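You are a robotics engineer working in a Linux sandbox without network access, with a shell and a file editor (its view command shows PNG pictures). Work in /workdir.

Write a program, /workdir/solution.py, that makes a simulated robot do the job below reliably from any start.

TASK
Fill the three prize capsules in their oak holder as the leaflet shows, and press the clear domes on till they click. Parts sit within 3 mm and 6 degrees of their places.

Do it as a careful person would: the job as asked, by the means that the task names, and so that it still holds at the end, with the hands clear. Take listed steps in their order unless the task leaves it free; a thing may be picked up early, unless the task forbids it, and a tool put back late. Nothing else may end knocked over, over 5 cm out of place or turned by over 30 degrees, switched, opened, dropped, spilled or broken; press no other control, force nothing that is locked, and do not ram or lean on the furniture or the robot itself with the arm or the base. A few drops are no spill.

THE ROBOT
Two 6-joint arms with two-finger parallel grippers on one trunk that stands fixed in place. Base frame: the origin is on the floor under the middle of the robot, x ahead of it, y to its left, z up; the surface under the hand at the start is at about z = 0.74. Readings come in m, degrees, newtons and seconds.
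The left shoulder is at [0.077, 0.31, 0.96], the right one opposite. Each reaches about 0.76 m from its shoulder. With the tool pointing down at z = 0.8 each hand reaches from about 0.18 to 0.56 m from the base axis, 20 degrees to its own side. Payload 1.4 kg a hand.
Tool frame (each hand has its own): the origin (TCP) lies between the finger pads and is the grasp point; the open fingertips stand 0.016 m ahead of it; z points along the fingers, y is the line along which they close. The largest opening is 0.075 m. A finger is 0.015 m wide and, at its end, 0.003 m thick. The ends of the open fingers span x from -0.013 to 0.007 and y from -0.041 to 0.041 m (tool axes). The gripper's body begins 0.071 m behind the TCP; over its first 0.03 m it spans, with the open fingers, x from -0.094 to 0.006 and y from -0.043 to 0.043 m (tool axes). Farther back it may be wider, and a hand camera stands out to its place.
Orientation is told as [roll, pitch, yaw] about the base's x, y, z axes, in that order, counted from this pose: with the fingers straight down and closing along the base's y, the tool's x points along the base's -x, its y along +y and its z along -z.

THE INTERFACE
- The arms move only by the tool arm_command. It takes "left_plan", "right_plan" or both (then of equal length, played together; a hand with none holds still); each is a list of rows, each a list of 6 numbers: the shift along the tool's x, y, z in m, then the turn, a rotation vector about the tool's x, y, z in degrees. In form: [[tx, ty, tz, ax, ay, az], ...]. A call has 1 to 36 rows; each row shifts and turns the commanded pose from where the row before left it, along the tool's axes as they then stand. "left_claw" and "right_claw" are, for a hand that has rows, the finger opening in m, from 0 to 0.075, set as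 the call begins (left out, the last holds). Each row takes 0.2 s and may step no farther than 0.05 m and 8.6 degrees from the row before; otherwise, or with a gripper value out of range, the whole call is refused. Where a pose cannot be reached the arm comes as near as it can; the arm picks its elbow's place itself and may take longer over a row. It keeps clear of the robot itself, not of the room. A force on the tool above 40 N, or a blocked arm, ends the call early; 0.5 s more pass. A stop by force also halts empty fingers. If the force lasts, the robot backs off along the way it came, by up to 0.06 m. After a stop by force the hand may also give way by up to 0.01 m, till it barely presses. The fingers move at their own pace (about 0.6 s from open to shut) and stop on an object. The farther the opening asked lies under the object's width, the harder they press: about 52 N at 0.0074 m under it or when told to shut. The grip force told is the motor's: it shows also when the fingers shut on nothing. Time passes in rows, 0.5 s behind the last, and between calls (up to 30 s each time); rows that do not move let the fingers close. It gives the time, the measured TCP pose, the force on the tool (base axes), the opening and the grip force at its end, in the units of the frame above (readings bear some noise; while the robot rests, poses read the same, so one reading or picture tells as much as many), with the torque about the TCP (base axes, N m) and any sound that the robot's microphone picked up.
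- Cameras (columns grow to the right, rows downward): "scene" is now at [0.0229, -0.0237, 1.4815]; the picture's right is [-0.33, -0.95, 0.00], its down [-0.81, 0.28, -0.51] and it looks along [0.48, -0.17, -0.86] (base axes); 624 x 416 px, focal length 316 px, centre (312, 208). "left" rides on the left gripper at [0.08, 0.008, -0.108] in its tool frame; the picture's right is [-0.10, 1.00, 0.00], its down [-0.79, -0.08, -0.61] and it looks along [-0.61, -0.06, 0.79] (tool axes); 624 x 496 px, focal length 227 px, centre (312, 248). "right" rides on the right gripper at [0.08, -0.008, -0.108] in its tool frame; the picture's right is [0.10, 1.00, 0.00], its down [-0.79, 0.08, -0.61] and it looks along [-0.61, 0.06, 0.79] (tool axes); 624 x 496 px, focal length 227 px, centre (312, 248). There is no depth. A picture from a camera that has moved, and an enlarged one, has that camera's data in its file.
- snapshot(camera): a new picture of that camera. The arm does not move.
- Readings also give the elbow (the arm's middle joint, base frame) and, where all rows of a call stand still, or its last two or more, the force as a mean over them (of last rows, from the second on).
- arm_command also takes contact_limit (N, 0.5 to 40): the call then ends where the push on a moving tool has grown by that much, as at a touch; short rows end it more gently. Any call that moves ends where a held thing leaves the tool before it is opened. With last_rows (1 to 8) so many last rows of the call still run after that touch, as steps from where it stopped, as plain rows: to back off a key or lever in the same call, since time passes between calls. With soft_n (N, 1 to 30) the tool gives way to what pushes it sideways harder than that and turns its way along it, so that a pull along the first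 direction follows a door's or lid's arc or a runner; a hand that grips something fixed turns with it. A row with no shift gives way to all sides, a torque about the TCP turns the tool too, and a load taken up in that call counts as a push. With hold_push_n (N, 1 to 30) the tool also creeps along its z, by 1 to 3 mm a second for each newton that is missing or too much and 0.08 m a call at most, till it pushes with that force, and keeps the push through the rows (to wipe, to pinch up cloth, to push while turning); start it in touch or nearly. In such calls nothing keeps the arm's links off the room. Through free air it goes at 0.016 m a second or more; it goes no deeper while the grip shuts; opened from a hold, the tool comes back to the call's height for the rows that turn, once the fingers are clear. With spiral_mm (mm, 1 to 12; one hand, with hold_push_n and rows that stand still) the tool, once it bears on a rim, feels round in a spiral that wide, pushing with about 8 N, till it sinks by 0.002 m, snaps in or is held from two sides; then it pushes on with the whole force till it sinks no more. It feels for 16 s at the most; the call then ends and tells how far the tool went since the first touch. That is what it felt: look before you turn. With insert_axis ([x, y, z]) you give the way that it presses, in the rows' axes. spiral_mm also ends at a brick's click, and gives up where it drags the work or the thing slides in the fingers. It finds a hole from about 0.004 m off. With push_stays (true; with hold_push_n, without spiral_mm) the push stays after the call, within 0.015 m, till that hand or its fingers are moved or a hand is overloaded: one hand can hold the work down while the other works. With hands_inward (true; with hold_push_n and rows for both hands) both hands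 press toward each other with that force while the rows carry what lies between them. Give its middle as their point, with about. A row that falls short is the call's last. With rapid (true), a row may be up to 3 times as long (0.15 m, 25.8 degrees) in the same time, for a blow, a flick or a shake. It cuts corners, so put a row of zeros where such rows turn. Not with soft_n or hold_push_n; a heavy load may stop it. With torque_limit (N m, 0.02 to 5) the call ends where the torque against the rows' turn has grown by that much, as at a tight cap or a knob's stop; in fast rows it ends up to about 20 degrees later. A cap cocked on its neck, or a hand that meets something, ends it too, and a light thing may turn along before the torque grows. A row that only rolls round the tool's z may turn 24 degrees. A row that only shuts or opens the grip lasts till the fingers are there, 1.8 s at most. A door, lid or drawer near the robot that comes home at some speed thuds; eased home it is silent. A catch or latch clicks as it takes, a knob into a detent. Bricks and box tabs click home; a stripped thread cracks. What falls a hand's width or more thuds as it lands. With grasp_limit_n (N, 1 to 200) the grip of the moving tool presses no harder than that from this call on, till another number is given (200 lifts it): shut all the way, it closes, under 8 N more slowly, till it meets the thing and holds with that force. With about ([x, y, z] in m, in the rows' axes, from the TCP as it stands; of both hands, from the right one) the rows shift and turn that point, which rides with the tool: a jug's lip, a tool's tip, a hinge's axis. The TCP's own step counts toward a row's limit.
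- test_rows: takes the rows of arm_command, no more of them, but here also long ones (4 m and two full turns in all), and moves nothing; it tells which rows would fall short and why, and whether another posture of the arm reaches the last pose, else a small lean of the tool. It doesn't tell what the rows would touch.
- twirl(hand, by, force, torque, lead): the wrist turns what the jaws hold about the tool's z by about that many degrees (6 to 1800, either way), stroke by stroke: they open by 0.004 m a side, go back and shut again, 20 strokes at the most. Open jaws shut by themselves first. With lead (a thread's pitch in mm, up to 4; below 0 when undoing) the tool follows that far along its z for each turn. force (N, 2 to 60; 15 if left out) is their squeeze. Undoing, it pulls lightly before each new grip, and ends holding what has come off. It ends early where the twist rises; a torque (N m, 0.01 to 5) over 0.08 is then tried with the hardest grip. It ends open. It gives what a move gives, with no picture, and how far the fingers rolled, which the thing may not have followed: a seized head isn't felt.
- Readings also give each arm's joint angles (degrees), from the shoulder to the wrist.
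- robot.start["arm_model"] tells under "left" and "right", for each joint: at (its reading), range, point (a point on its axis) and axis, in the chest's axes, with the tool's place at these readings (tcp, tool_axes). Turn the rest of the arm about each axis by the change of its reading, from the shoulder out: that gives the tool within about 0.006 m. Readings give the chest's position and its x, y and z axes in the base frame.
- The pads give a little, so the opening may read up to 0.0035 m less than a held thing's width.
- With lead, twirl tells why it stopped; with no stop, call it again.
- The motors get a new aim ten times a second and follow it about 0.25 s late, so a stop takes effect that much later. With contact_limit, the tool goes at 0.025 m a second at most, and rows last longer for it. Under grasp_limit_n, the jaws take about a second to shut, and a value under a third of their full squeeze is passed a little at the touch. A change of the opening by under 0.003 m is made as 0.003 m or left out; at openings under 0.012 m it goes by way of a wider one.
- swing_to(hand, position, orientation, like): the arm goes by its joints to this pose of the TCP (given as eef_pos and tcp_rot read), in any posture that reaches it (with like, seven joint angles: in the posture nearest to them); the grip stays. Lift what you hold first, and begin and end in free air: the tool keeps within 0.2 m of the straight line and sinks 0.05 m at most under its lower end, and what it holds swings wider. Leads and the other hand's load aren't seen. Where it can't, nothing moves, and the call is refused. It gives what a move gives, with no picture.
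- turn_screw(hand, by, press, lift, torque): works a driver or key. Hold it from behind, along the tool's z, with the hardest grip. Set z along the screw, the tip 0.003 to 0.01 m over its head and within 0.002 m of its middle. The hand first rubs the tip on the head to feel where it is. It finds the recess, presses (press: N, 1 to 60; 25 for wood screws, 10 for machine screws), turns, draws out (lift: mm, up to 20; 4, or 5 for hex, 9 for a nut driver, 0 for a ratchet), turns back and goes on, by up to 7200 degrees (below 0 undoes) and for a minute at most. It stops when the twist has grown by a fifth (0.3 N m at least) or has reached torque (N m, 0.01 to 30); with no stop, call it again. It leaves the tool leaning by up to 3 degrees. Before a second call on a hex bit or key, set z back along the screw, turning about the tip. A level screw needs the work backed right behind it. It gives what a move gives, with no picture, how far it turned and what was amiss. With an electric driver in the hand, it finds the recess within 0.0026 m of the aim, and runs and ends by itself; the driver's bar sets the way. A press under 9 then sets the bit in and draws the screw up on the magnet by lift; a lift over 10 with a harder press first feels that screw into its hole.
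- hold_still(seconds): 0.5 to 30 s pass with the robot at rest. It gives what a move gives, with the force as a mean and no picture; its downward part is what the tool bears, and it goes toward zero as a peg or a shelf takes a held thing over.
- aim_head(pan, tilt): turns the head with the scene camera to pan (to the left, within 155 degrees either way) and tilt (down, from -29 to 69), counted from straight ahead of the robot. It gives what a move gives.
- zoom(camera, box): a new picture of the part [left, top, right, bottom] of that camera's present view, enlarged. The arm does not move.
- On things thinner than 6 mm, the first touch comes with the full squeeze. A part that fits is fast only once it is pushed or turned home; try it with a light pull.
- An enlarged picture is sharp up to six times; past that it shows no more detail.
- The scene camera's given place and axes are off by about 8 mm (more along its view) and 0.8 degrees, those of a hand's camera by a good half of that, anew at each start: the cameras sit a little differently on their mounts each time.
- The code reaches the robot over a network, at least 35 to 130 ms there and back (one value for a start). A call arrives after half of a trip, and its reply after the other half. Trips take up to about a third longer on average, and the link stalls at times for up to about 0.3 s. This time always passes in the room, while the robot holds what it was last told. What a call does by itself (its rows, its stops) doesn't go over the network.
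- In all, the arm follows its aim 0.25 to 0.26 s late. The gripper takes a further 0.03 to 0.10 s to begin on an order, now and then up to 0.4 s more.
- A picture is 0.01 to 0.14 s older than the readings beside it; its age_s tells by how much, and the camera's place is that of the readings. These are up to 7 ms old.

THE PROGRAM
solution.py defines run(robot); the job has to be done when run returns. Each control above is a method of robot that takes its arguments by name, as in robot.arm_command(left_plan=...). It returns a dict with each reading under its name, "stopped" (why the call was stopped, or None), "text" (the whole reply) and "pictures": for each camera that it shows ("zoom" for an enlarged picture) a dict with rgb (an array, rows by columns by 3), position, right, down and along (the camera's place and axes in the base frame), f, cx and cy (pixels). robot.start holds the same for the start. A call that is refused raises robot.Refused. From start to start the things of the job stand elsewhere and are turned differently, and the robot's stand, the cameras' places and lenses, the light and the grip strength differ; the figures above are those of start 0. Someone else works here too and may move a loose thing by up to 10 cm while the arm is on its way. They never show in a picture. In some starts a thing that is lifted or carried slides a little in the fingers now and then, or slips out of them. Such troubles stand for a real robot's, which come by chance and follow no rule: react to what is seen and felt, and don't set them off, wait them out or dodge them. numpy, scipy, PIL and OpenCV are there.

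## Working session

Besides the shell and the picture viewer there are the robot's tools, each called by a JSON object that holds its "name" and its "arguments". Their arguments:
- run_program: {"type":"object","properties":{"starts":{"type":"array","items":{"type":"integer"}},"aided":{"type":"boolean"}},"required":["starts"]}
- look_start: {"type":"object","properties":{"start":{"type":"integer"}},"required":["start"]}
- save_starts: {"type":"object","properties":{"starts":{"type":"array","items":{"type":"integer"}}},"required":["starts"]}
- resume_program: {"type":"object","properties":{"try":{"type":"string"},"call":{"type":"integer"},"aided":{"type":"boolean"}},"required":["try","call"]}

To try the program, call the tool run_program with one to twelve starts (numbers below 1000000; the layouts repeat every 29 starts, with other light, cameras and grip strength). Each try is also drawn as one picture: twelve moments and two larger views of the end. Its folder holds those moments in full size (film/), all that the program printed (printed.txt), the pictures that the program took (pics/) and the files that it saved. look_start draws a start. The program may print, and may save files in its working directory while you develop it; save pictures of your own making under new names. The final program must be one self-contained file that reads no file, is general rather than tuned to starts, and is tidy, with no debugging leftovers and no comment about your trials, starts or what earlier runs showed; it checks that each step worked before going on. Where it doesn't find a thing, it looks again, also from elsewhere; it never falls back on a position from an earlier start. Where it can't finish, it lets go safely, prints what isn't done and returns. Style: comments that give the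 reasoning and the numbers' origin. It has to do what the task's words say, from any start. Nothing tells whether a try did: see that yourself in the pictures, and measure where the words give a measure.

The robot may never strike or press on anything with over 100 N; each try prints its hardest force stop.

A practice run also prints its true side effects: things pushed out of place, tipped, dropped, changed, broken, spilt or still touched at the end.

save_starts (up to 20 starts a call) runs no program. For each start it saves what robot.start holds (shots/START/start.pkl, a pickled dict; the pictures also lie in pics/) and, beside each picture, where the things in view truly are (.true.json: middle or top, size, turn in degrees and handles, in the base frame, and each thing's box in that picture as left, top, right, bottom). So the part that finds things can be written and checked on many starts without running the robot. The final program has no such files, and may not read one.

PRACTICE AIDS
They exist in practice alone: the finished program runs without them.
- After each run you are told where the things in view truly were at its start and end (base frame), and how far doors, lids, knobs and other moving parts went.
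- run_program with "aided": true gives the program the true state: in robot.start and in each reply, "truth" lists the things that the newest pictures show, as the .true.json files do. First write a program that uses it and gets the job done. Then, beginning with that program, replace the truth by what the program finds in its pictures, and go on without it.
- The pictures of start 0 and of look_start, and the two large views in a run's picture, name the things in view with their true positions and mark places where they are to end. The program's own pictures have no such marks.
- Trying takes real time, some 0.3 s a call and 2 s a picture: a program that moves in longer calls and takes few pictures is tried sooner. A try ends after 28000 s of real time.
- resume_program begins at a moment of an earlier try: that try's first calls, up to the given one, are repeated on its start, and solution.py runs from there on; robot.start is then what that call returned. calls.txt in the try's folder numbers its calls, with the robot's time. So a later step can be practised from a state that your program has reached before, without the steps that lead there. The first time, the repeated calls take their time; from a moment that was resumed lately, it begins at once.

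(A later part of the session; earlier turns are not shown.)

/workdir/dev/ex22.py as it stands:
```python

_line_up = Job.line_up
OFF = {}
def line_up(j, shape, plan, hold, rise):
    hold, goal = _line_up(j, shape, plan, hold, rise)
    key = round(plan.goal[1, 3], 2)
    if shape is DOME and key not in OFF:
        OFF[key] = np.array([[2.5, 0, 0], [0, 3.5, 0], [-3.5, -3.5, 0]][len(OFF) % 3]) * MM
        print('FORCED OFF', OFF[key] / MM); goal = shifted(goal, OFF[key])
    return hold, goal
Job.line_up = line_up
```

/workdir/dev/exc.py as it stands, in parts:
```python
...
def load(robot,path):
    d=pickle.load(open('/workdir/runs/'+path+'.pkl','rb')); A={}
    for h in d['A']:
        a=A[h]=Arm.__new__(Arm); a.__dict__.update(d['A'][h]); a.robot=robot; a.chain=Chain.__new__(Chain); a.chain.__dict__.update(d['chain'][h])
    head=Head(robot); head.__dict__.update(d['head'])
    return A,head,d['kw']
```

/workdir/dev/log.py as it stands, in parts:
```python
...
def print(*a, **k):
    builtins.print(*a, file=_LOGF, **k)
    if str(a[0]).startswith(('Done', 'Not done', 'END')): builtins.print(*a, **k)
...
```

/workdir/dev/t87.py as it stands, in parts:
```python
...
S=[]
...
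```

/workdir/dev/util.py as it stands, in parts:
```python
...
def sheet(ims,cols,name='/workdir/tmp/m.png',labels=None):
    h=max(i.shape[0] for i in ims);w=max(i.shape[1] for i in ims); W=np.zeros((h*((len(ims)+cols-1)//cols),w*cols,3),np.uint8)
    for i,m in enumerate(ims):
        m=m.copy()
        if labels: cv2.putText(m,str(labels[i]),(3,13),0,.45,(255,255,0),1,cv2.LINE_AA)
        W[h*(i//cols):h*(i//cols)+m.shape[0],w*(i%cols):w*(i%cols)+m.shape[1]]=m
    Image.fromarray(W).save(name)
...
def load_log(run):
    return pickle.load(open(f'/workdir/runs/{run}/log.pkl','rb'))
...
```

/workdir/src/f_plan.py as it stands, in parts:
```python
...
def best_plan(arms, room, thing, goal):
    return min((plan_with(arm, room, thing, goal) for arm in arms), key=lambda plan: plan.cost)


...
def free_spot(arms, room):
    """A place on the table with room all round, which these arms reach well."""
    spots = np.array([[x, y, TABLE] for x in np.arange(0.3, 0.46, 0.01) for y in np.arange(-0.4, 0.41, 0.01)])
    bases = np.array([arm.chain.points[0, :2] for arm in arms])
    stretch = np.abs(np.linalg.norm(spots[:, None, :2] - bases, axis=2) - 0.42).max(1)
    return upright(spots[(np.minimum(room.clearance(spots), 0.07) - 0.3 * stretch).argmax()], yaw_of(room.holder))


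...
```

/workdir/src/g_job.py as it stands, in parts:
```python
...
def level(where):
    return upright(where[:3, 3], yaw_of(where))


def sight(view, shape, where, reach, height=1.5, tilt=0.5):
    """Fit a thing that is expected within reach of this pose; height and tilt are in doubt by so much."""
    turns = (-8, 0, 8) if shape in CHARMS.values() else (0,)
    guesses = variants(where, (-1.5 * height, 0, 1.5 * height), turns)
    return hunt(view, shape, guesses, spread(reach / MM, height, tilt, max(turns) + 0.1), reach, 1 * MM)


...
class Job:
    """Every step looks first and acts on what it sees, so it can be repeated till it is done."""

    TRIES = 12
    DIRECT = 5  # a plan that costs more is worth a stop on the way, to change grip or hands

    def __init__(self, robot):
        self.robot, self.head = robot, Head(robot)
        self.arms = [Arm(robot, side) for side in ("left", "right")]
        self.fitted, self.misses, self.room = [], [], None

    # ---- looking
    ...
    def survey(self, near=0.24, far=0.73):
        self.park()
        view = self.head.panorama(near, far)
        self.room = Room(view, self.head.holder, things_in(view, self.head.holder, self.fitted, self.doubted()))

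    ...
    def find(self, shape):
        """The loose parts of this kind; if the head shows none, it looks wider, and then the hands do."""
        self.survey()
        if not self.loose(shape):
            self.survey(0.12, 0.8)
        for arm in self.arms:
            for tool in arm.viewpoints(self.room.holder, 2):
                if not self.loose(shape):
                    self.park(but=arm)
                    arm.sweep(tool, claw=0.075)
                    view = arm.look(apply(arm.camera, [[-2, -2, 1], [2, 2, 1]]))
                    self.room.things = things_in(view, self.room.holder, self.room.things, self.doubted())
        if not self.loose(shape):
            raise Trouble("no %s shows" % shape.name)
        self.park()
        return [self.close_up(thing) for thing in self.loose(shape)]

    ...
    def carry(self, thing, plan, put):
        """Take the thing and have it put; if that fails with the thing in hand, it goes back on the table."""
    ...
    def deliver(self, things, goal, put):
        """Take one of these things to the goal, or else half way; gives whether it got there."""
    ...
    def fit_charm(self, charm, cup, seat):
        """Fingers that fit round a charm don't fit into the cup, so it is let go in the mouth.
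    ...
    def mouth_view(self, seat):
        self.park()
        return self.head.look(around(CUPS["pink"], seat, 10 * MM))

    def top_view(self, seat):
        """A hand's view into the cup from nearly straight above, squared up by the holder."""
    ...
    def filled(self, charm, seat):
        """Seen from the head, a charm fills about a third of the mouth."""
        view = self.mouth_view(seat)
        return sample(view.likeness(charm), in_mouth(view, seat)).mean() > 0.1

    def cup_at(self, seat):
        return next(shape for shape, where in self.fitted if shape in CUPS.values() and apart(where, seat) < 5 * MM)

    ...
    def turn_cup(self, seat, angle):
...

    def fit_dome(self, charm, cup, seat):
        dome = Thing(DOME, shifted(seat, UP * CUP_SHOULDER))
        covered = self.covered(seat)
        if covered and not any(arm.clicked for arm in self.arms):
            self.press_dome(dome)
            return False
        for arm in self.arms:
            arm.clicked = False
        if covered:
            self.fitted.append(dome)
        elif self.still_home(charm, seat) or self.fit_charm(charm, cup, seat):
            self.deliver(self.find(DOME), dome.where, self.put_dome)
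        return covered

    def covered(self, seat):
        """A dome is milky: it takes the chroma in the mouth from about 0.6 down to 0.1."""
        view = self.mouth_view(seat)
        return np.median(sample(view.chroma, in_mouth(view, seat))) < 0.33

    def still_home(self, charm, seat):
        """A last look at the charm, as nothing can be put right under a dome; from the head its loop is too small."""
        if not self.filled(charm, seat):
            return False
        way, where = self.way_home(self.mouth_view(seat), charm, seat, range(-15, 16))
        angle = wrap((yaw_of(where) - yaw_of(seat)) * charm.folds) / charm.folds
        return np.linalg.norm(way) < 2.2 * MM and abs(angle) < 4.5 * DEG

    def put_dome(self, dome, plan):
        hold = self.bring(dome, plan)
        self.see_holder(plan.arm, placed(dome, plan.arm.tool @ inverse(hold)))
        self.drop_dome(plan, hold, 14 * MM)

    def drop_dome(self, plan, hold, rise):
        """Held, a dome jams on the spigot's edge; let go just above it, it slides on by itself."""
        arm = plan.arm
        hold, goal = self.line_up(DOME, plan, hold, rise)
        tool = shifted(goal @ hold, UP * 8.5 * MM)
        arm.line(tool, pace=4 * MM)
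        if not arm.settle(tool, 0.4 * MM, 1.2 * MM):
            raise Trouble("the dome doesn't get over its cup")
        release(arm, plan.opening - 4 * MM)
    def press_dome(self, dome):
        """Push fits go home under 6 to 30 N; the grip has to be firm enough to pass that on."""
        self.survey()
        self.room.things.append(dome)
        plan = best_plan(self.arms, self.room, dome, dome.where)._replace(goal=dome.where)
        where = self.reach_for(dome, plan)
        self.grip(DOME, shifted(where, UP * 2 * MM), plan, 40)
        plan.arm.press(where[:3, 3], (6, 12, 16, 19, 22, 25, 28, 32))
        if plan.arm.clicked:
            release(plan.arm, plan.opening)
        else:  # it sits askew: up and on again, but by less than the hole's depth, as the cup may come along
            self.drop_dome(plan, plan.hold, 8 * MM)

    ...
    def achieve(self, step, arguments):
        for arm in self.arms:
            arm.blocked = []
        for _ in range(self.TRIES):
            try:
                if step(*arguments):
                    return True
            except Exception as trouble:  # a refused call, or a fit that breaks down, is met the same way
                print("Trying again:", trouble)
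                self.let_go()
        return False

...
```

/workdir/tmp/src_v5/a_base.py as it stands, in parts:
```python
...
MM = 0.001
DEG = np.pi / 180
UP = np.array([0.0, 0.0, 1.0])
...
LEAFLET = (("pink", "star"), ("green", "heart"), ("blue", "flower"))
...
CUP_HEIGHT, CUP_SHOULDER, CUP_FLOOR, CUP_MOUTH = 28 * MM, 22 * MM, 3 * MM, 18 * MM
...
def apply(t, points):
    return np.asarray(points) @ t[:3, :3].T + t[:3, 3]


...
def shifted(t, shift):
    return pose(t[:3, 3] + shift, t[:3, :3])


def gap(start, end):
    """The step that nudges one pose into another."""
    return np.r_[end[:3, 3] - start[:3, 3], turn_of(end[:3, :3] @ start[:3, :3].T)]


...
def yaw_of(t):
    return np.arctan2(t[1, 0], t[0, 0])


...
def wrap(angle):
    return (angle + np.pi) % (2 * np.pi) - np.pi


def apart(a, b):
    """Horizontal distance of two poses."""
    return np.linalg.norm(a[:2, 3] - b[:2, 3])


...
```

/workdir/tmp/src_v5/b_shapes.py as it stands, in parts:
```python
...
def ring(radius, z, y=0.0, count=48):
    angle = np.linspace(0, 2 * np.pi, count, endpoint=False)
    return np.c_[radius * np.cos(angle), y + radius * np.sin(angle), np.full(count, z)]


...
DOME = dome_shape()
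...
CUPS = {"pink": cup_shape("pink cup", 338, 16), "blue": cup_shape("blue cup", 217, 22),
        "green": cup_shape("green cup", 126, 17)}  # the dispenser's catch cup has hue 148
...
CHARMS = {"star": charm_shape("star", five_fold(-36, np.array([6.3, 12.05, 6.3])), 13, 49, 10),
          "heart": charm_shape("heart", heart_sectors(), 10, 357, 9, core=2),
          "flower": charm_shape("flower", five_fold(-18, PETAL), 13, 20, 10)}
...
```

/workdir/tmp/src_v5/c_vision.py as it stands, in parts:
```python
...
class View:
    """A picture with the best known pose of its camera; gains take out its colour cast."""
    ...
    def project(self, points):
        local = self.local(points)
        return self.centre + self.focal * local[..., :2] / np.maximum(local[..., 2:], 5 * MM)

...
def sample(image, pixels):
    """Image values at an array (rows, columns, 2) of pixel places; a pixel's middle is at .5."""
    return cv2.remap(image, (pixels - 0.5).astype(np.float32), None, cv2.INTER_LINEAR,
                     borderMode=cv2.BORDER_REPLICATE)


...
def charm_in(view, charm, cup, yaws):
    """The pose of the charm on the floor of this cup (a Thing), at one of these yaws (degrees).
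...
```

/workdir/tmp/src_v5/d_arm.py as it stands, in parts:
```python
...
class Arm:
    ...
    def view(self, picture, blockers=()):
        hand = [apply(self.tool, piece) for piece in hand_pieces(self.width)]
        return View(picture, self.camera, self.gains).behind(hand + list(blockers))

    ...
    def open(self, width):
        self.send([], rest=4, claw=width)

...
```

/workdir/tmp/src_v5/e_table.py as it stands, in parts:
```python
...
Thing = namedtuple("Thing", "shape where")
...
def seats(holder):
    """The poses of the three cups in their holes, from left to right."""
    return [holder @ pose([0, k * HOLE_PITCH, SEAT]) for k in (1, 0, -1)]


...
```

```bash
cd /workdir; export OMP_NUM_THREADS=1; python3 - <<'E'
exec(open('/workdir/dev/util.py').read())
ims=[];lab=[]
for n in (536,577,599,629,653,689,580,636,694):
    im=np.array(Image.open(f'runs/065_start113/pics/{n}_zoom.png').convert('RGB')); ims.append(cv2.resize(im,None,fx=.75,fy=.75,interpolation=cv2.INTER_AREA)); lab.append(n)
sheet(ims,3,labels=lab)
E
```

```text
(no output)
```

View /workdir/tmp/m.png

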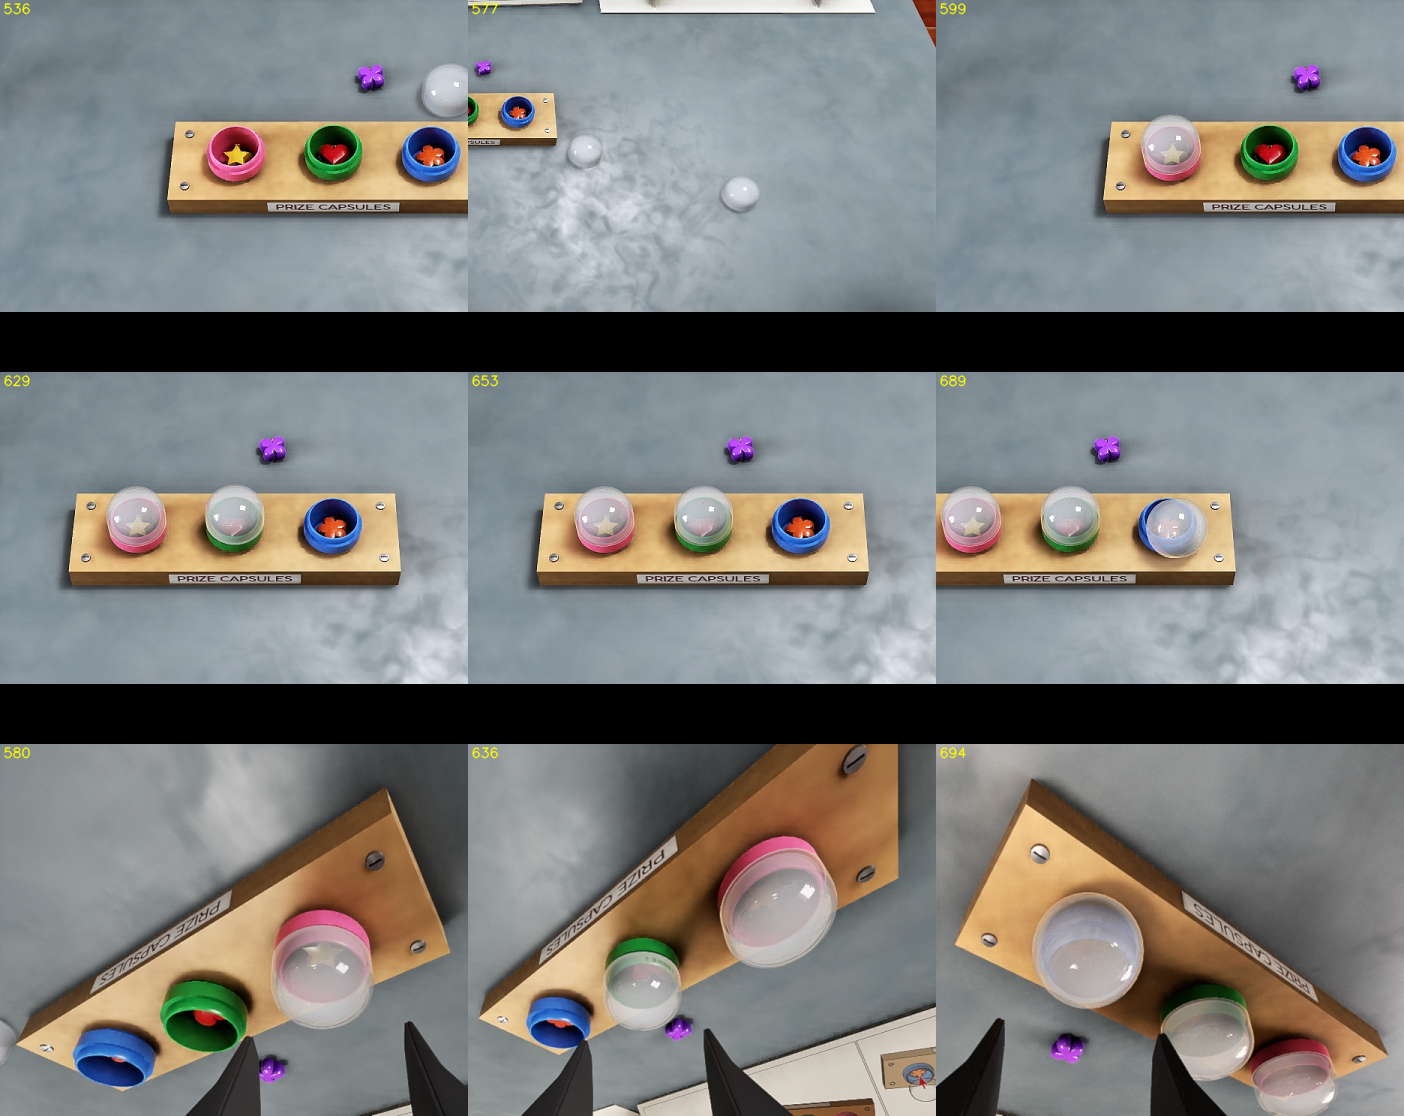

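```bash
cd /workdir; export OMP_NUM_THREADS=1 OPENBLAS_NUM_THREADS=1; cat > dev/t88.py <<'E'
exec(open('/workdir/dev/util.py').read())
import re
def heads(run):
    L=load_log(run); room=pickle.load(open(f'/workdir/runs/{run}/room.pkl','rb')); holder=room[0]
    e=[e for e in L if e['camera'][2,3]>1.2][-1]
    files=sorted(glob.glob(f'/workdir/runs/{run}/pics/*_zoom.json'),key=lambda f:int(f.split('/')[-1].split('_')[0]))
    out=[]
    for f in files:
        m=json.load(open(f))
        if m['position'][2]>1.2 and m['f']>1500:
            m['rgb']=np.array(Image.open(f[:-4]+'png').convert('RGB')); v=View(m,e['camera'],e['gains'])
            k=np.argmin([np.linalg.norm(v.project(s[:3,3]+UP*.014)-v.size/2) for s in seats(holder)])
            if np.linalg.norm(v.project(seats(holder)[k][:3,3]+UP*.014)-v.size/2)<25: out.append((int(f.split('/')[-1].split('_')[0]),k,v))
    return holder,out
def in_mouth(view, seat):
    return view.project(apply(seat, np.vstack([ring(radius * MM, CUP_HEIGHT) for radius in (5, 9, 12, 15)])))[None]
if __name__=='__main__':
  for run in sys.argv[1:]:
    holder,H=heads(run); S=seats(holder); last={}
    for n,k,v in H:
        cov=np.median(sample(v.chroma,in_mouth(v,S[k])))<.33
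        if not cov: last[k]=v; continue
        out=''
        charm=CHARMS[LEAFLET[k][1]]; cup=CUPS[LEAFLET[k][0]]
        for vv in ([last.pop(k)] if k in last else [])+[v]:
            w=charm_in(vv,charm,Thing(cup,S[k]),range(-25,26)); out+=' | %s %.0f'%(gap(S[k],w)[:2]/MM,np.degrees(wrap((yaw_of(w)-yaw_of(S[k]))*charm.folds)/charm.folds))
        d=shifted(S[k],UP*CUP_SHOULDER); f=sight(v,DOME,d,20*MM,height=1)
        print(run[-3:],n,charm.name,'dome %.2f'%f.support,gap(d,f.where)[:3]/MM,out)
E
python3 dev/t88.py 065_start113 065_start111 058_start114 058_start116 058_start111
```

```text
114 730 star dome 0.83 [-2.16  0.15  3.28]  | [-0.15 -0.3 ] 0 | [-0.45 -0.3 ] 0
114 758 star dome 0.87 [-2.25  0.61  3.14]  | [0. 0.] 0
114 789 heart dome 0.88 [-0.45 -0.61  3.36]  | [ 0.9 -0.3] 1 | [ 0.45 -0.6 ] 1
114 812 heart dome 0.78 [-2.06  0.6   3.06]  | [-0.15 -0.  ] 1
114 855 flower dome 0.85 [-0.56 -0.51  3.2 ]  | [ 0.3 -0.9] 0 | [-0.15 -0.3 ] -1
114 877 flower dome 0.67 [ 0.22  0.89 -1.79]  | [-1.5  0.3] -2
116 631 star dome 0.80 [-1.36  0.69  4.04]  | [ 1.05 -0.3 ] 0 | [ 0.6 -0.3] -0
116 660 star dome 0.81 [-2.38 -0.65  3.94]  | [ 0.6  -0.75] -0
116 696 heart dome 0.82 [-3.18  0.75  4.02]  | [-1.2   0.45] 1 | [-1.5   0.15] 1
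116 722 heart dome 0.80 [-4.   -0.16  4.26]  | [-2.1  -1.35] 1
116 757 flower dome 0.76 [-1.98  1.48  3.56]  | [0.15 0.75] 2 | [-0.15  0.75] 1
116 783 flower dome 0.77 [-1.91  0.84  3.75]  | [0.6  0.45] -0
```

```bash
cd /workdir; export OMP_NUM_THREADS=1 OPENBLAS_NUM_THREADS=1; sed -i "s/m\['f'\]>1500/m['f']>1100/; s/20\*MM,height=1)/20*MM,height=0.2)/" dev/t88.py; python3 dev/t88.py 065_start113 065_start111 058_start10{3,4,6} 058_start11{0,1,2,3,5} | cut -c1-100
```

```text
113 575 star dome 0.75 [-0.1  -0.67  0.34]  | [ 0.15 -0.6 ] 2 | [-0.3  -0.75] 2
113 599 star dome 0.77 [-0.5  -0.78  0.35]  | [ 0.45 -0.6 ] 2
113 629 heart dome 0.77 [ 1.4  -0.16  0.06]  | [ 0.45 -0.15] -1 | [-1.2   1.95] 3
113 653 heart dome 0.76 [-0.19 -0.56  0.37]  | [-1.95  0.15] 3
113 689 flower dome 0.63 [-10.62  -4.98  -0.  ]  | [-0.3   0.15] 0 | [-0.45  0.15] -1
113 733 flower dome 0.65 [-10.52  -5.52   0.3 ]  | [-1.05  0.45] -2
113 765 flower dome 0.63 [-10.65  -5.51  -0.32]  | [-0.3  0.6] -4
113 795 flower dome 0.69 [-10.19  -8.1    0.29]  | [-0.75  0.6 ] -5
113 826 flower dome 0.64 [-10.43  -7.7    0.3 ]  | [-2.1  0.3] -10
113 860 flower dome 0.62 [-10.75  -5.7   -0.  ]  | [-2.85  1.5 ] -12
113 897 flower dome 0.61 [-13.5   -7.99  -0.3 ]  | [-2.25  2.55] -19
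113 912 flower dome 0.59 [-13.55  -4.74  -0.29]  | [-2.1   2.55] -19
113 944 flower dome 0.60 [-12.94  -8.97  -0.02]  | [-2.4   2.25] -19
113 966 flower dome 0.59 [-12.88  -4.85   0.32]  | [-1.2   1.35] -19
113 987 flower dome 0.62 [-12.04  -3.61   0.01]  | [-1.5   1.95] -19
111 651 star dome 0.77 [-0.6  -0.51  0.35]  | [0.75 0.9 ] 0 | [-3.29 -1.66] 18
111 679 star dome 0.84 [-0.66 -0.87  0.37]  | [-2.25 -1.21] 16
111 727 heart dome 0.75 [ 0.38 -1.06  0.37]  | [-0.15  0.6 ] 0 | [-3.75 -1.21] 8
111 750 heart dome 0.71 [-1.56 -0.52  0.34]  | [-4.8  -0.62] 8
111 791 flower dome 0.77 [1.26 0.46 0.36]  | [ 0.3  -0.15] 2 | [ 1.36 -3.  ] -13
111 816 flower dome 0.68 [ 0.12 -0.33  0.  ]  | [ 0.76 -3.9 ] -10
103 850 star dome 0.66 [ 0.73 -0.94  0.36]  | [0.9 0.3] 0 | [0.6  0.45] -0
103 880 star dome 0.78 [-1.14 -0.02  0.37]  | [0.45 1.35] 0
103 916 heart dome 0.68 [ 0.42 -1.15  0.09]  | [ 0.45 -0.3 ] -2 | [-0.   -0.15] -1
103 950 heart dome 0.65 [-1.02  0.31  0.06]  | [-0.75  0.6 ] 1
103 994 flower dome 0.67 [0.38 0.27 0.06]  | [ 0.3  -0.15] 1 | [-0.75  0.  ] 0
103 1016 flower dome 0.69 [ 0.25  0.81 -0.01]  | [-0.45  0.  ] -1
104 769 star dome 0.63 [-0.09 -0.55  0.33]  | [-1.5  -0.15] 0 | [-3.3  -0.91] 10
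104 792 star dome 0.68 [-0.37 -0.18  0.32]  | [-2.1  -0.15] 6
104 835 heart dome 0.66 [ 1.4  -0.94  0.33]  | [ 0.6  -0.75] 1 | [ 0.15 -1.35] 3
104 860 heart dome 0.66 [-0.49 -0.41  0.35]  | [ 0.3 -1.2] 3
104 895 flower dome 0.65 [0.17 0.17 0.35]  | [-0.45  0.6 ] 1 | [-0.6   0.45] 1
104 918 flower dome 0.69 [-0.6   0.53  0.35]  | [-0.3  0.6] 2
106 633 star dome 0.75 [ 0.22 -1.36  0.34]  | [-0.3  -1.05] -2 | [-1.05 -0.9 ] -2
106 655 star dome 0.75 [-0.36 -0.36  0.35]  | [-1.05 -0.3 ] -2
106 688 heart dome 0.72 [ 0.28 -1.77  0.35]  | [-0.45 -0.15] -2 | [-0.6 -0. ] -2
106 713 heart dome 0.66 [-1.09 -1.09  0.35]  | [-0.75 -0.  ] -2
106 744 flower dome 0.72 [ 0.8  -0.25  0.36]  | [ 1.35 -0.15] -1 | [ 0.9  -0.15] -1
106 769 flower dome 0.69 [-0.45  0.26  0.36]  | [ 0.45 -0.15] -1
110 531 star dome 0.66 [ 0.01 -0.49  0.34]  | [-0.46  0.59] -2 | [-0.91  0.44] 0
110 554 star dome 0.68 [-0.42 -0.3   0.34]  | [-0.91  0.59] 0
110 595 heart dome 0.64 [ 0.4  -1.09  0.35]  | [-0.28 -1.05] 0 | [-0.14 -0.6 ] 1
110 619 heart dome 0.65 [-0.55 -1.08  0.36]  | [-0.29 -0.6 ] 1
110 659 flower dome 0.64 [ 0.29 -0.07  0.36]  | [-0.75 -0.31] 0 | [-0.44 -0.46] 0
110 682 flower dome 0.65 [-0.35  0.34  0.06]  | [0.6  0.31] -1
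111 543 star dome 0.77 [-0.13  0.49  0.34]  | [0.15 1.35] 0 | [-0.45  1.5 ] 2
111 566 star dome 0.84 [-0.88 -0.43  0.38]  | [-0.9   1.05] -0
111 599 heart dome 0.79 [ 0.08 -0.25  0.36]  | [-0.15 -1.5 ] 3 | [-1.64 -1.8 ] 3
111 629 heart dome 0.69 [-1.07  0.39  0.04]  | [-2.7  -0.91] 3
111 672 flower dome 0.78 [-0.87 -0.8   0.37]  | [ 0.15 -0.3 ] 1 | [-0.45 -0.3 ] -1
111 696 flower dome 0.67 [-1.19  0.6   0.34]  | [-0.45  0.45] -1
112 635 star dome 0.74 [0.77 0.21 0.37]  | [-0.29  1.05] 0 | [-0.74  1.05] 0
112 657 star dome 0.68 [-0.8   0.46  0.38]  | [-1.19  1.81] -0
112 693 heart dome 0.75 [ 0.66 -0.76  0.36]  | [-0.15 -0.9 ] 0 | [-0.46 -1.05] 1
112 718 heart dome 0.71 [-0.49  1.42  0.02]  | [-0.9   0.45] 1
112 754 flower dome 0.75 [ 1.26  0.2  -0.25]  | [0.91 1.2 ] -1 | [0.61 1.2 ] -1
112 780 flower dome 0.72 [-0.07  0.73 -0.29]  | [0.15 0.9 ] -1
113 474 star dome 0.75 [0.16 0.49 0.34]  | [-0.9  0. ] 0 | [-1.2 -0.3] 2
113 502 star dome 0.80 [-0.5  -0.19  0.37]  | [-1.2  -0.75] 2
113 538 heart dome 0.71 [0.34 0.09 0.37]  | [-0.15 -0.15] 0 | [-0.75 -0.75] 1
113 564 heart dome 0.77 [-1.48 -0.19  0.36]  | [-1.35 -1.35] 3
113 594 flower dome 0.72 [0.45 0.36 0.34]  | [0.6  1.05] 0 | [0.3 0.6] -1
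113 619 flower dome 0.74 [-1.27  0.94  0.33]  | [-0.45  0.75] -1
115 614 star dome 0.80 [0.91 0.24 0.36]  | [ 0.29 -0.75] 0 | [-0.46 -0.9 ] 2
115 636 star dome 0.81 [-0.54  0.51  0.35]  | [-1.36 -0.59] 2
115 673 heart dome 0.82 [ 0.43 -0.59  0.37]  | [-0.75 -0.44] -1 | [-1.21 -0.74] 1
115 699 heart dome 0.78 [-0.1  -0.39 -0.23]  | [-1.21 -0.59] -2
115 734 flower dome 0.81 [-0.56 -0.74  0.37]  | [-0.76 -0.59] -1 | [-2.11 -0.58] -2
115 761 flower dome 0.76 [-0.68  0.53  0.02]  | [-1.8  -0.43] -1
```

```bash
cd /workdir; python3 - <<'E'
p='src/g_job.py'; s=open(p).read()
a=s.index("    def fit_dome(self"); b=s.index("    def put_dome(")
s=s[:a]+'''    def fit_dome(self, charm, cup, seat):
        """Coming down, a dome may catch on the rim or jolt the charm, so both are checked before it is pressed."""
        goal = shifted(seat, UP * CUP_SHOULDER)
        if not self.covered(seat):
            self.forget_click()
            if self.still_home(charm, seat) or self.fit_charm(charm, cup, seat):
                self.deliver(self.find(DOME), goal, self.put_dome)
            return False
        self.survey()
        dome = Thing(DOME, level(sight(self.mouth_view(seat), DOME, goal, 20 * MM, height=0.2).where))
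        self.room.things.append(dome)
        off, angle = self.charm_off(self.top_view(seat), charm, seat)
        if not any(arm.clicked for arm in self.arms):
            if apart(dome.where, goal) < 4 * MM and off < (2.2 + 0.1 * self.attempt) * MM:
                self.press_dome(Thing(DOME, goal))
            else:
                self.carry(dome, best_plan(self.arms, self.room, dome, free_spot(self.arms, self.room)), self.set_down)
        elif abs(angle) > (3 + 0.2 * self.attempt) * DEG:  # the shut capsule can still be turned
            self.turn_cup(seat, angle)
        else:
            self.forget_click()
            self.fitted.append(Thing(DOME, goal))
            return True
        return False

    def forget_click(self):
        for arm in self.arms:
            arm.clicked = False

    def covered(self, seat):
        """A dome is milky: it takes the chroma in the mouth from about 0.6 down to 0.1."""
        view = self.mouth_view(seat)
        return np.median(sample(view.chroma, in_mouth(view, seat))) < 0.33

    def charm_off(self, view, charm, seat):
        """How far a fitted charm has strayed, and the turn back; its loop needn't show for that."""
        where = charm_in(view, charm, Thing(self.cup_at(seat), seat), range(-30, 31))
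        return apart(where, seat), wrap((yaw_of(seat) - yaw_of(where)) * charm.folds) / charm.folds

    def still_home(self, charm, seat):
        if not self.filled(charm, seat):
            return False
        off, angle = self.charm_off(self.mouth_view(seat), charm, seat)
        return off < 2.2 * MM and abs(angle) < 4.5 * DEG

'''+s[b:]
s=s.replace('''        self.survey()
        self.room.things.append(dome)
        plan = best_plan(self.arms, self.room, dome, dome.where)._replace(goal=dome.where)''','''        plan = best_plan(self.arms, self.room, dome, dome.where)._replace(goal=dome.where)''')
s=s.replace('''        for _ in range(self.TRIES):
            try:''','''        for self.attempt in range(self.TRIES):
            try:''')
s=s.replace("self.fitted, self.misses, self.room = [], [], None","self.fitted, self.misses, self.room, self.attempt = [], [], None, 0")
s=s.replace("TRIES = 12","TRIES = 15")
open(p,'w').write(s)
E
sed -i 's/\[\[2.5, 0, 0\], \[0, 3.5, 0\], \[-3.5, -3.5, 0\]\]/[[3, 0, 0], [0, 4, 0], [-4.5, -4.5, 0]]/' dev/ex22.py
dev/build.sh dev/log.py dev/ex22.py
```

```text
(no output)
```

{"name": "run_program", "arguments": {"starts": [113,111,104], "aided": true}}

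```text
start 113: the program ran to its end; ended at 1994 s after 1056 calls; force stops 0; side effects: none; picture: runs/066_start113/film.png
truly, at the start (base frame, m): capsule cup middle [0.57, 0.242, 0.754], turned 72.0 degrees; puffy star charm middle [0.652, 0.075, 0.746], turned 63.0 degrees; capsule cup middle [0.37, 0.153, 0.754], turned -79.0 degrees; puffy heart charm middle [0.621, -0.225, 0.746], turned -75.0 degrees; capsule cup middle [0.422, 0.26, 0.754], turned 54.0 degrees; puffy flower charm middle [0.551, 0.16, 0.746], turned 122.0 degrees; capsule dome middle [0.462, -0.143, 0.754], turned -119.0 degrees; capsule dome middle [0.399, -0.334, 0.754], turned 51.0 degrees; capsule dome middle [0.586, -0.073, 0.754], turned -180.0 degrees; gumball bead middle [0.475, 0.445, 0.764], turned -90.0 degrees; gumball bead middle [0.475, 0.495, 0.764], turned -90.0 degrees; bead rest middle [0.475, 0.495, 0.747], turned -90.0 degrees; dispenser lid middle [0.555, 0.47, 0.746], turned -90.0 degrees; gumball bead middle [0.475, 0.545, 0.764], turned -90.0 degrees; puffy butterfly charm middle [0.601, -0.01, 0.746], turned -78.0 degrees; catch cup middle [0.555, 0.545, 0.749], turned -90.0 degrees
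truly, at the end (base frame, m): capsule cup middle [0.511, 0.095, 0.765], turned -15.0 degrees; puffy star charm middle [0.512, 0.095, 0.76], turned -90.0 degrees; capsule cup middle [0.511, 0.02, 0.765], turned -106.0 degrees; puffy heart charm middle [0.511, 0.02, 0.76], turned -90.0 degrees; capsule cup middle [0.51, -0.054, 0.765], turned 117.0 degrees; puffy flower charm middle [0.51, -0.054, 0.76], turned -89.0 degrees; capsule dome middle [0.511, 0.02, 0.787], turned -103.0 degrees; capsule dome middle [0.51, -0.054, 0.787], turned 105.0 degrees; capsule dome middle [0.511, 0.095, 0.787], turned -156.0 degrees; gumball bead middle [0.475, 0.545, 0.764], turned -90.0 degrees; gumball bead middle [0.475, 0.495, 0.764], turned -90.0 degrees; gumball bead middle [0.475, 0.445, 0.764], turned -90.0 degrees; bead rest middle [0.475, 0.495, 0.747], turned -90.0 degrees; dispenser tube middle [0.555, 0.395, 0.781], turned -90.0 degrees; catch cup middle [0.555, 0.545, 0.749], turned -90.0 degrees; dispenser lid middle [0.555, 0.47, 0.746], turned -90.0 degrees
Done: three capsules are filled and clicked shut.
END calls 1056 t 1994.5 cpu 155

start 111: the program ran to its end; ended at 1584 s after 884 calls; force stops 0; side effects: none; picture: runs/066_start111/film.png
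truly, at the start (base frame, m): capsule cup middle [0.505, 0.352, 0.754], turned 139.0 degrees; puffy star charm middle [0.607, 0.18, 0.746], turned -168.0 degrees; capsule cup middle [0.387, 0.04, 0.754], turned 42.0 degrees; puffy heart charm middle [0.527, 0.033, 0.746], turned -132.0 degrees; capsule cup middle [0.316, 0.143, 0.754], turned -69.0 degrees; puffy flower charm middle [0.602, 0.223, 0.746], turned -179.0 degrees; capsule dome middle [0.421, -0.193, 0.754], turned -164.0 degrees; capsule dome middle [0.315, 0.008, 0.754], turned 176.0 degrees; capsule dome middle [0.501, -0.207, 0.754], turned -29.0 degrees; puffy butterfly charm middle [0.551, 0.09, 0.746], turned -78.0 degrees
truly, at the end (base frame, m): capsule cup middle [0.459, 0.195, 0.765], turned 140.0 degrees; puffy star charm middle [0.461, 0.196, 0.76], turned -89.0 degrees; capsule cup middle [0.46, 0.119, 0.765], turned 48.0 degrees; puffy heart charm middle [0.459, 0.119, 0.76], turned -92.0 degrees; capsule cup middle [0.459, 0.044, 0.765], turned -57.0 degrees; puffy flower charm middle [0.459, 0.046, 0.76], turned -90.0 degrees; capsule dome middle [0.421, -0.193, 0.754], turned -164.0 degrees; capsule dome middle [0.459, 0.195, 0.787], turned -150.0 degrees; capsule dome middle [0.463, 0.133, 0.784], turned 5.0 degrees; gumball bead middle [0.425, 0.545, 0.764], turned -90.0 degrees; gumball bead middle [0.425, 0.595, 0.764], turned -90.0 degrees; bead rest middle [0.425, 0.595, 0.747], turned -90.0 degrees; gumball bead middle [0.425, 0.645, 0.764], turned -90.0 degrees; dispenser tube middle [0.505, 0.495, 0.781], turned -90.0 degrees; dispenser lid middle [0.505, 0.57, 0.746], turned -90.0 degrees; catch cup middle [0.505, 0.645, 0.749], turned -90.0 degrees
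Not done: a dome clicked on the green cup, and what comes after it.
END calls 884 t 1584.2 cpu 149

start 104: the program ran to its end; ended at 1567 s after 847 calls; force stops 0; side effects: none; picture: runs/066_start104/film.png
truly, at the start (base frame, m): capsule cup middle [0.56, 0.232, 0.754], turned -35.0 degrees; capsule cup middle [0.433, 0.169, 0.754], turned 47.0 degrees; puffy heart charm middle [0.628, 0.11, 0.746], turned 164.0 degrees; capsule cup middle [0.469, 0.297, 0.754], turned -47.0 degrees; puffy flower charm middle [0.563, 0.082, 0.746], turned -107.0 degrees; capsule dome middle [0.439, -0.148, 0.754], turned -76.0 degrees; capsule dome middle [0.513, -0.135, 0.754], turned 109.0 degrees; capsule dome middle [0.617, -0.306, 0.754], turned 154.0 degrees; puffy butterfly charm middle [0.601, -0.01, 0.746], turned -78.0 degrees; dispenser tube middle [0.555, 0.395, 0.781], turned -90.0 degrees; gumball bead middle [0.475, 0.445, 0.764], turned -90.0 degrees; gumball bead middle [0.475, 0.495, 0.764], turned -90.0 degrees; bead rest middle [0.475, 0.495, 0.747], turned -90.0 degrees
truly, at the end (base frame, m): capsule cup middle [0.51, 0.095, 0.765], turned -37.0 degrees; capsule cup middle [0.511, 0.02, 0.765], turned 96.0 degrees; puffy heart charm middle [0.508, 0.022, 0.76], turned -87.0 degrees; capsule cup middle [0.51, -0.055, 0.765], turned -57.0 degrees; puffy flower charm middle [0.51, -0.054, 0.76], turned -91.0 degrees; capsule dome middle [0.51, 0.095, 0.787], turned -61.0 degrees; capsule dome middle [0.51, -0.055, 0.787], turned 67.0 degrees; capsule dome middle [0.511, 0.02, 0.787], turned -155.0 degrees; gumball bead middle [0.475, 0.495, 0.764], turned -90.0 degrees; gumball bead middle [0.475, 0.545, 0.764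], turned -90.0 degrees; gumball bead middle [0.475, 0.445, 0.764], turned -90.0 degrees; bead rest middle [0.475, 0.495, 0.747], turned -90.0 degrees; dispenser tube middle [0.555, 0.395, 0.781], turned -90.0 degrees; catch cup middle [0.555, 0.545, 0.749], turned -90.0 degrees; dispenser lid middle [0.555, 0.47, 0.746], turned -90.0 degrees
Done: three capsules are filled and clicked shut.
END calls 847 t 1566.6 cpu 153
```

```bash
cd /workdir; for r in runs/066_*; do echo $r; grep -A900 "== fit_dome star" $r/log.txt | grep -E "FORCED|covered -> T|press ->|Trying|== fit|settle -> False|charm_in|^carry.*set_d|^turn|hand_over u|EXC" | cut -c1-125 | sed 's/ cup \[0.*//; s/(call.*//'; done
```

```text
runs/066_start104
achieve == fit_dome star pink cup   
   [100] charm_in head: rel cup [-1.  -0.5] yaw 0.0 TRUTH [0.51, 0.095, 0.76] yaw 0 tilt 0
FORCED OFF [3. 0. 0.]
   covered -> True TRUTH [0.51, 0.095, 0.788] yaw 42 tilt 0
   [113] charm_in hand: rel cup [4.3 2.9] yaw 142.0 TRUTH [0.515, 0.096, 0.76] yaw -2 tilt 0
carry dome at [522.3  97.8 772.7] set_down left cost 0.4 lean 20 goal [350.   0.] yaw -22  
   [118] charm_in head: rel cup [1.6 1.7] yaw 0.0 TRUTH [0.513, 0.097, 0.76] yaw -1 tilt 0
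   [122] charm_in hand: rel cup [2.2 1.7] yaw -1.0 TRUTH [0.513, 0.097, 0.76] yaw -1 tilt 0
   [126] charm_in hand: rel cup [-0.9 -1. ] yaw 0.0 TRUTH [0.51, 0.093, 0.76] yaw 0 tilt 0
   [130] charm_in hand: rel cup [-0.4  0.2] yaw 0.0 TRUTH [0.511, 0.095, 0.76] yaw 0 tilt 0
   [132] charm_in head: rel cup [-0.3  0.1] yaw 0.0 TRUTH [0.511, 0.095, 0.76] yaw 0 tilt 0
Trying again: the dome isn't where the head saw it
   [135] charm_in head: rel cup [-0.4 -0.5] yaw 0.0 TRUTH [0.511, 0.095, 0.76] yaw 0 tilt 0
   covered -> True TRUTH [0.51, 0.094, 0.788] yaw 29 tilt 0
   [148] charm_in hand: rel cup [-0.6 -0.2] yaw 2.0 TRUTH [0.511, 0.095, 0.76] yaw 0 tilt 0
   press -> n 6 clicked 1
   covered -> True TRUTH [0.51, 0.095, 0.787] yaw 29 tilt 0
   [152] charm_in hand: rel
achieve == fit_dome heart green cup   
   [153] charm_in head: rel cup [ 1.4 -0.1] yaw 0.0 TRUTH [0.511, 0.02, 0.76] yaw 0 tilt 0
FORCED OFF [0. 4. 0.]
   covered -> True TRUTH [0.509, 0.024, 0.79] yaw -81 tilt 7
   [166] charm_in hand: rel cup [1.2 0.5] yaw -1.0 TRUTH [0.511, 0.02, 0.76] yaw 0 tilt 0
   press -> n 5 clicked 1
   covered -> True TRUTH [0.511, 0.02, 0.787] yaw -65 tilt 0
   [170] charm_in hand: rel cup [-1.5  2.5] yaw 2.0 TRUTH [0.508, 0.022, 0.76] yaw 3 tilt 0
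achieve == fit_dome flower blue cup   
   [171] charm_in head: rel cup [-0.1 -0.2] yaw 74.0 TRUTH [0.51, -0.054, 0.76] yaw 0 tilt 0
FORCED OFF [-4.5 -4.5  0. ]
   covered -> True TRUTH [0.5, -0.067, 0.784] yaw 163 tilt 38
   [184] charm_in hand: rel cup [-0.3  0.4] yaw 73.0 TRUTH [0.51, -0.054, 0.76] yaw 0 tilt 0
carry dome at [512.9 -59.4 772.7] set_down right cost 0.7 lean 20 goal [350.   0.] yaw 8  
   [190] charm_in head: rel cup [-0.3 -0.3] yaw 73.0 TRUTH [0.51, -0.054, 0.76] yaw 0 tilt 0
   covered -> True TRUTH [0.509, -0.055, 0.788] yaw 157 tilt 0
   [203] charm_in hand: rel cup [-0.4 -0. ] yaw 0.0 TRUTH [0.51, -0.055, 0.76] yaw 0 tilt 0
   press -> n 5 clicked 1
   covered -> True TRUTH [0.51, -0.055, 0.787] yaw 157 tilt 0
   [207] charm_in hand: rel
runs/066_start111
achieve == fit_dome star pink cup   
   [126] charm_in head: rel cup [ 0.6 -1. ] yaw 0.0 TRUTH [0.462, 0.194, 0.76] yaw -1 tilt 0
FORCED OFF [3. 0. 0.]
   covered -> True TRUTH [0.466, 0.195, 0.79] yaw -61 tilt 8
   [139] charm_in hand: rel cup [ 0.5 -0.4] yaw 0.0 TRUTH [0.462, 0.194, 0.76] yaw -1 tilt 0
carry dome at [479.8 191.4 773.3] set_down left cost 0.5 lean 20 goal [350.   0.] yaw -31  
   [145] charm_in head: rel cup [-0.4 -0.3] yaw 0.0 TRUTH [0.461, 0.195, 0.76] yaw 0 tilt 0
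   covered -> True TRUTH [0.459, 0.195, 0.788] yaw -60 tilt 0
   [158] charm_in hand: rel cup [-0.5  0.1] yaw 0.0 TRUTH [0.461, 0.195, 0.76] yaw 0 tilt 0
   press -> n 6 clicked 1
   covered -> True TRUTH [0.459, 0.195, 0.787] yaw -60 tilt 0
   [162] charm_in hand: rel cup [-0.6  1.3] yaw 2.0 TRUTH [0.461, 0.196, 0.76] yaw 1 tilt 0
achieve == fit_dome heart green cup   
   [163] charm_in head: rel cup [-0.7 -1.1] yaw 0.0 TRUTH [0.459, 0.119, 0.76] yaw -2 tilt 0
FORCED OFF [0. 4. 0.]
   covered -> True TRUTH [0.463, 0.133, 0.784] yaw 95 tilt 38
   [176] charm_in hand: rel cup [-1.5 -1.4] yaw -2.0 TRUTH [0.459, 0.119, 0.76] yaw -2 tilt 0
carry dome at [465.8 111.6 772.7] set_down left cost 0.4 lean 20 goal [350.   0.] yaw -21  
Trying again: the dome isn't where the head saw it
   covered -> True TRUTH [0.463, 0.133, 0.784] yaw 95 tilt 38
   [181] charm_in hand: rel cup [-1.5 -1.5] yaw -2.0 TRUTH [0.459, 0.119, 0.76] yaw -2 tilt 0
carry dome at [465.8 111.6 772.7] set_down left cost 0.4 lean 20 goal [350.   0.] yaw -21  
Trying again: the dome isn't where the head saw it
   covered -> True TRUTH [0.463, 0.133, 0.784] yaw 95 tilt 38
   [186] charm_in hand: rel cup [-1.5 -1.5] yaw -2.0 TRUTH [0.459, 0.119, 0.76] yaw -2 tilt 0
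carry dome at [465.8 111.6 772.7] set_down left cost 0.4 lean 20 goal [350.   0.] yaw -21  
Trying again: the dome isn't where the head saw it
   covered -> True TRUTH [0.463, 0.133, 0.784] yaw 95 tilt 38
   [191] charm_in hand: rel cup [-1.5 -1.4] yaw -2.0 TRUTH [0.459, 0.119, 0.76] yaw -2 tilt 0
carry dome at [465.8 111.6 772.7] set_down left cost 0.4 lean 20 goal [350.   0.] yaw -21  
Trying again: the dome isn't where the head saw it
   covered -> True TRUTH [0.463, 0.133, 0.784] yaw 95 tilt 38
   [196] charm_in hand: rel cup [-1.5 -1.5] yaw -2.0 TRUTH [0.459, 0.119, 0.76] yaw -2 tilt 0
carry dome at [465.8 111.6 772.7] set_down left cost 0.4 lean 20 goal [350.   0.] yaw -21  
Trying again: the dome isn't where the head saw it
   covered -> True TRUTH [0.463, 0.133, 0.784] yaw 95 tilt 38
   [201] charm_in hand: rel cup [-1.5 -1.5] yaw -2.0 TRUTH [0.459, 0.119, 0.76] yaw -2 tilt 0
carry dome at [464.  111.8 772.7] set_down left cost 0.4 lean 20 goal [350.   0.] yaw -21  
Trying again: the dome isn't where the head saw it
   covered -> True TRUTH [0.463, 0.133, 0.784] yaw 95 tilt 38
   [206] charm_in hand: rel cup [-1.5 -1.5] yaw -2.0 TRUTH [0.459, 0.119, 0.76] yaw -2 tilt 0
carry dome at [465.7 111.6 772.7] set_down left cost 0.4 lean 20 goal [350.   0.] yaw -21  
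Trying again: the dome isn't where the head saw it
   covered -> True TRUTH [0.463, 0.133, 0.784] yaw 95 tilt 38
   [211] charm_in hand: rel cup [-1.5 -1.5] yaw -2.0 TRUTH [0.459, 0.119, 0.76] yaw -2 tilt 0
carry dome at [465.8 111.7 772.7] set_down left cost 0.4 lean 20 goal [350.   0.] yaw -21  
Trying again: the dome isn't where the head saw it
   covered -> True TRUTH [0.463, 0.133, 0.784] yaw 95 tilt 38
   [216] charm_in hand: rel cup [-1.5 -1.4] yaw -2.0 TRUTH [0.459, 0.119, 0.76] yaw -2 tilt 0
carry dome at [465.7 111.6 772.7] set_down left cost 0.4 lean 20 goal [350.   0.] yaw -21  
Trying again: the dome isn't where the head saw it
   covered -> True TRUTH [0.463, 0.133, 0.784] yaw 95 tilt 38
   [221] charm_in hand: rel cup [-1.3 -1.4] yaw -2.0 TRUTH [0.459, 0.119, 0.76] yaw -2 tilt 0
carry dome at [465.7 111.6 772.7] set_down left cost 0.4 lean 20 goal [350.   0.] yaw -21  
Trying again: the dome isn't where the head saw it
   covered -> True TRUTH [0.463, 0.133, 0.784] yaw 95 tilt 38
   [226] charm_in hand: rel cup [-1.5 -1.4] yaw -2.0 TRUTH [0.459, 0.119, 0.76] yaw -2 tilt 0
carry dome at [465.8 111.6 772.7] set_down left cost 0.4 lean 20 goal [350.   0.] yaw -21  
Trying again: the dome isn't where the head saw it
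   covered -> True TRUTH [0.463, 0.133, 0.784] yaw 95 tilt 38
   [231] charm_in hand: rel cup [-1.3 -1.4] yaw -2.0 TRUTH [0.459, 0.119, 0.76] yaw -2 tilt 0
carry dome at [465.9 111.6 772.7] set_down left cost 0.4 lean 20 goal [350.   0.] yaw -21  
Trying again: the dome isn't where the head saw it
   covered -> True TRUTH [0.463, 0.133, 0.784] yaw 95 tilt 38
   [236] charm_in hand: rel cup [-1.5 -1.4] yaw -2.0 TRUTH [0.459, 0.119, 0.76] yaw -2 tilt 0
carry dome at [465.8 111.6 772.7] set_down left cost 0.4 lean 20 goal [350.   0.] yaw -21  
Trying again: the dome isn't where the head saw it
   covered -> True TRUTH [0.463, 0.133, 0.784] yaw 95 tilt 38
   [241] charm_in hand: rel cup [-1.5 -1.5] yaw -2.0 TRUTH [0.459, 0.119, 0.76] yaw -2 tilt 0
carry dome at [465.7 111.6 772.7] set_down left cost 0.4 lean 20 goal [350.   0.] yaw -21  
Trying again: the dome isn't where the head saw it
runs/066_start113
achieve == fit_dome star pink cup   
   [128] charm_in head: rel cup [-0.2 -0.7] yaw 0.0 TRUTH [0.511, 0.094, 0.76] yaw 0 tilt 0
FORCED OFF [3. 0. 0.]
   covered -> True TRUTH [0.51, 0.094, 0.788] yaw -66 tilt 0
   [140] charm_in hand: rel cup [1.1 0.1] yaw 0.0 TRUTH [0.512, 0.094, 0.76] yaw 0 tilt 0
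   press -> n 6 clicked 1
   covered -> True TRUTH [0.511, 0.095, 0.787] yaw -66 tilt 0
   [144] charm_in hand: rel cup [ 1.  -0.2] yaw 0.0 TRUTH [0.512, 0.095, 0.76] yaw 0 tilt 0
achieve == fit_dome heart green cup   
   [145] charm_in head: rel cup [-0.2 -0.9] yaw 0.0 TRUTH [0.51, 0.019, 0.76] yaw 1 tilt 0
FORCED OFF [0. 4. 0.]
   covered -> True TRUTH [0.51, 0.019, 0.788] yaw -14 tilt 0
   [158] charm_in hand: rel cup [-3.3  2.9] yaw 3.0 TRUTH [0.506, 0.023, 0.76] yaw 3 tilt 0
carry dome at [499.9  17.4 773.4] set_down left cost 0.6 lean 20 goal [350.   0.] yaw -13  
   [163] charm_in head: rel cup [-4.5  2.7] yaw 5.0 TRUTH [0.506, 0.023, 0.76] yaw 3 tilt 0
   [167] charm_in hand: rel cup [-3.5  2.9] yaw 2.0 TRUTH [0.506, 0.023, 0.76] yaw 3 tilt 0
   [171] charm_in hand: rel cup [-0.8  1.4] yaw 2.0 TRUTH [0.509, 0.022, 0.76] yaw 3 tilt 0
   [175] charm_in hand: rel cup [-0.9  1.5] yaw 2.0 TRUTH [0.509, 0.022, 0.76] yaw 3 tilt 0
   [179] charm_in hand: rel cup [-1.2  1.8] yaw 2.0 TRUTH [0.509, 0.022, 0.76] yaw 3 tilt 0
   [183] charm_in hand: rel cup [1.2 0.4] yaw 2.0 TRUTH [0.512, 0.02, 0.76] yaw 3 tilt 0
   [187] charm_in hand: rel cup [-1.5 -1.5] yaw 3.0 TRUTH [0.509, 0.018, 0.76] yaw 3 tilt 0
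   [191] charm_in hand: rel cup [-0.3 -0.3] yaw 3.0 TRUTH [0.51, 0.019, 0.76] yaw 3 tilt 0
turn_cup -3.0  
   [195] charm_in hand: rel cup [-0.  -0.4] yaw -1.0 TRUTH [0.511, 0.02, 0.76] yaw 0 tilt 0
   [197] charm_in head: rel cup [ 0.  -0.5] yaw -1.0 TRUTH [0.511, 0.02, 0.76] yaw 0 tilt 0
   covered -> True TRUTH [0.51, 0.02, 0.788] yaw -13 tilt 0
   [210] charm_in hand: rel
   press -> n 6 clicked 1
   covered -> True TRUTH [0.511, 0.02, 0.787] yaw -13 tilt 0
   [214] charm_in hand: rel cup [1.4 0.1] yaw -1.0 TRUTH [0.511, 0.02, 0.76] yaw 0 tilt 0
achieve == fit_dome flower blue cup   
   [215] charm_in head: rel cup [-0.4  1.1] yaw 1.0 TRUTH [0.51, -0.053, 0.76] yaw 0 tilt 0
FORCED OFF [-4.5 -4.5  0. ]
   covered -> True TRUTH [0.494, -0.06, 0.784] yaw 181 tilt 37
   [228] charm_in hand: rel cup [-0.5 -1. ] yaw 0.0 TRUTH [0.509, -0.054, 0.76] yaw 0 tilt 0
carry dome at [487.2 -57.5 773.3] set_down right cost 0.6 lean 20 goal [350.   0.] yaw 36  
Trying again: the right arm doesn't reach
   [237] charm_in head: rel cup [-0.7  0.6] yaw 1.0 TRUTH [0.509, -0.054, 0.76] yaw 1 tilt 0
   covered -> True TRUTH [0.51, -0.054, 0.788] yaw 195 tilt 0
   [250] charm_in hand: rel cup [-0.6  0.8] yaw 1.0 TRUTH [0.509, -0.054, 0.76] yaw 0 tilt 0
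   press -> n 6 clicked 1
   covered -> True TRUTH [0.51, -0.054, 0.787] yaw 195 tilt 0
   [254] charm_in hand: rel cup [-0.3  0.8] yaw 1.0 TRUTH [0.51, -0.054, 0.76] yaw 1 tilt 0
```

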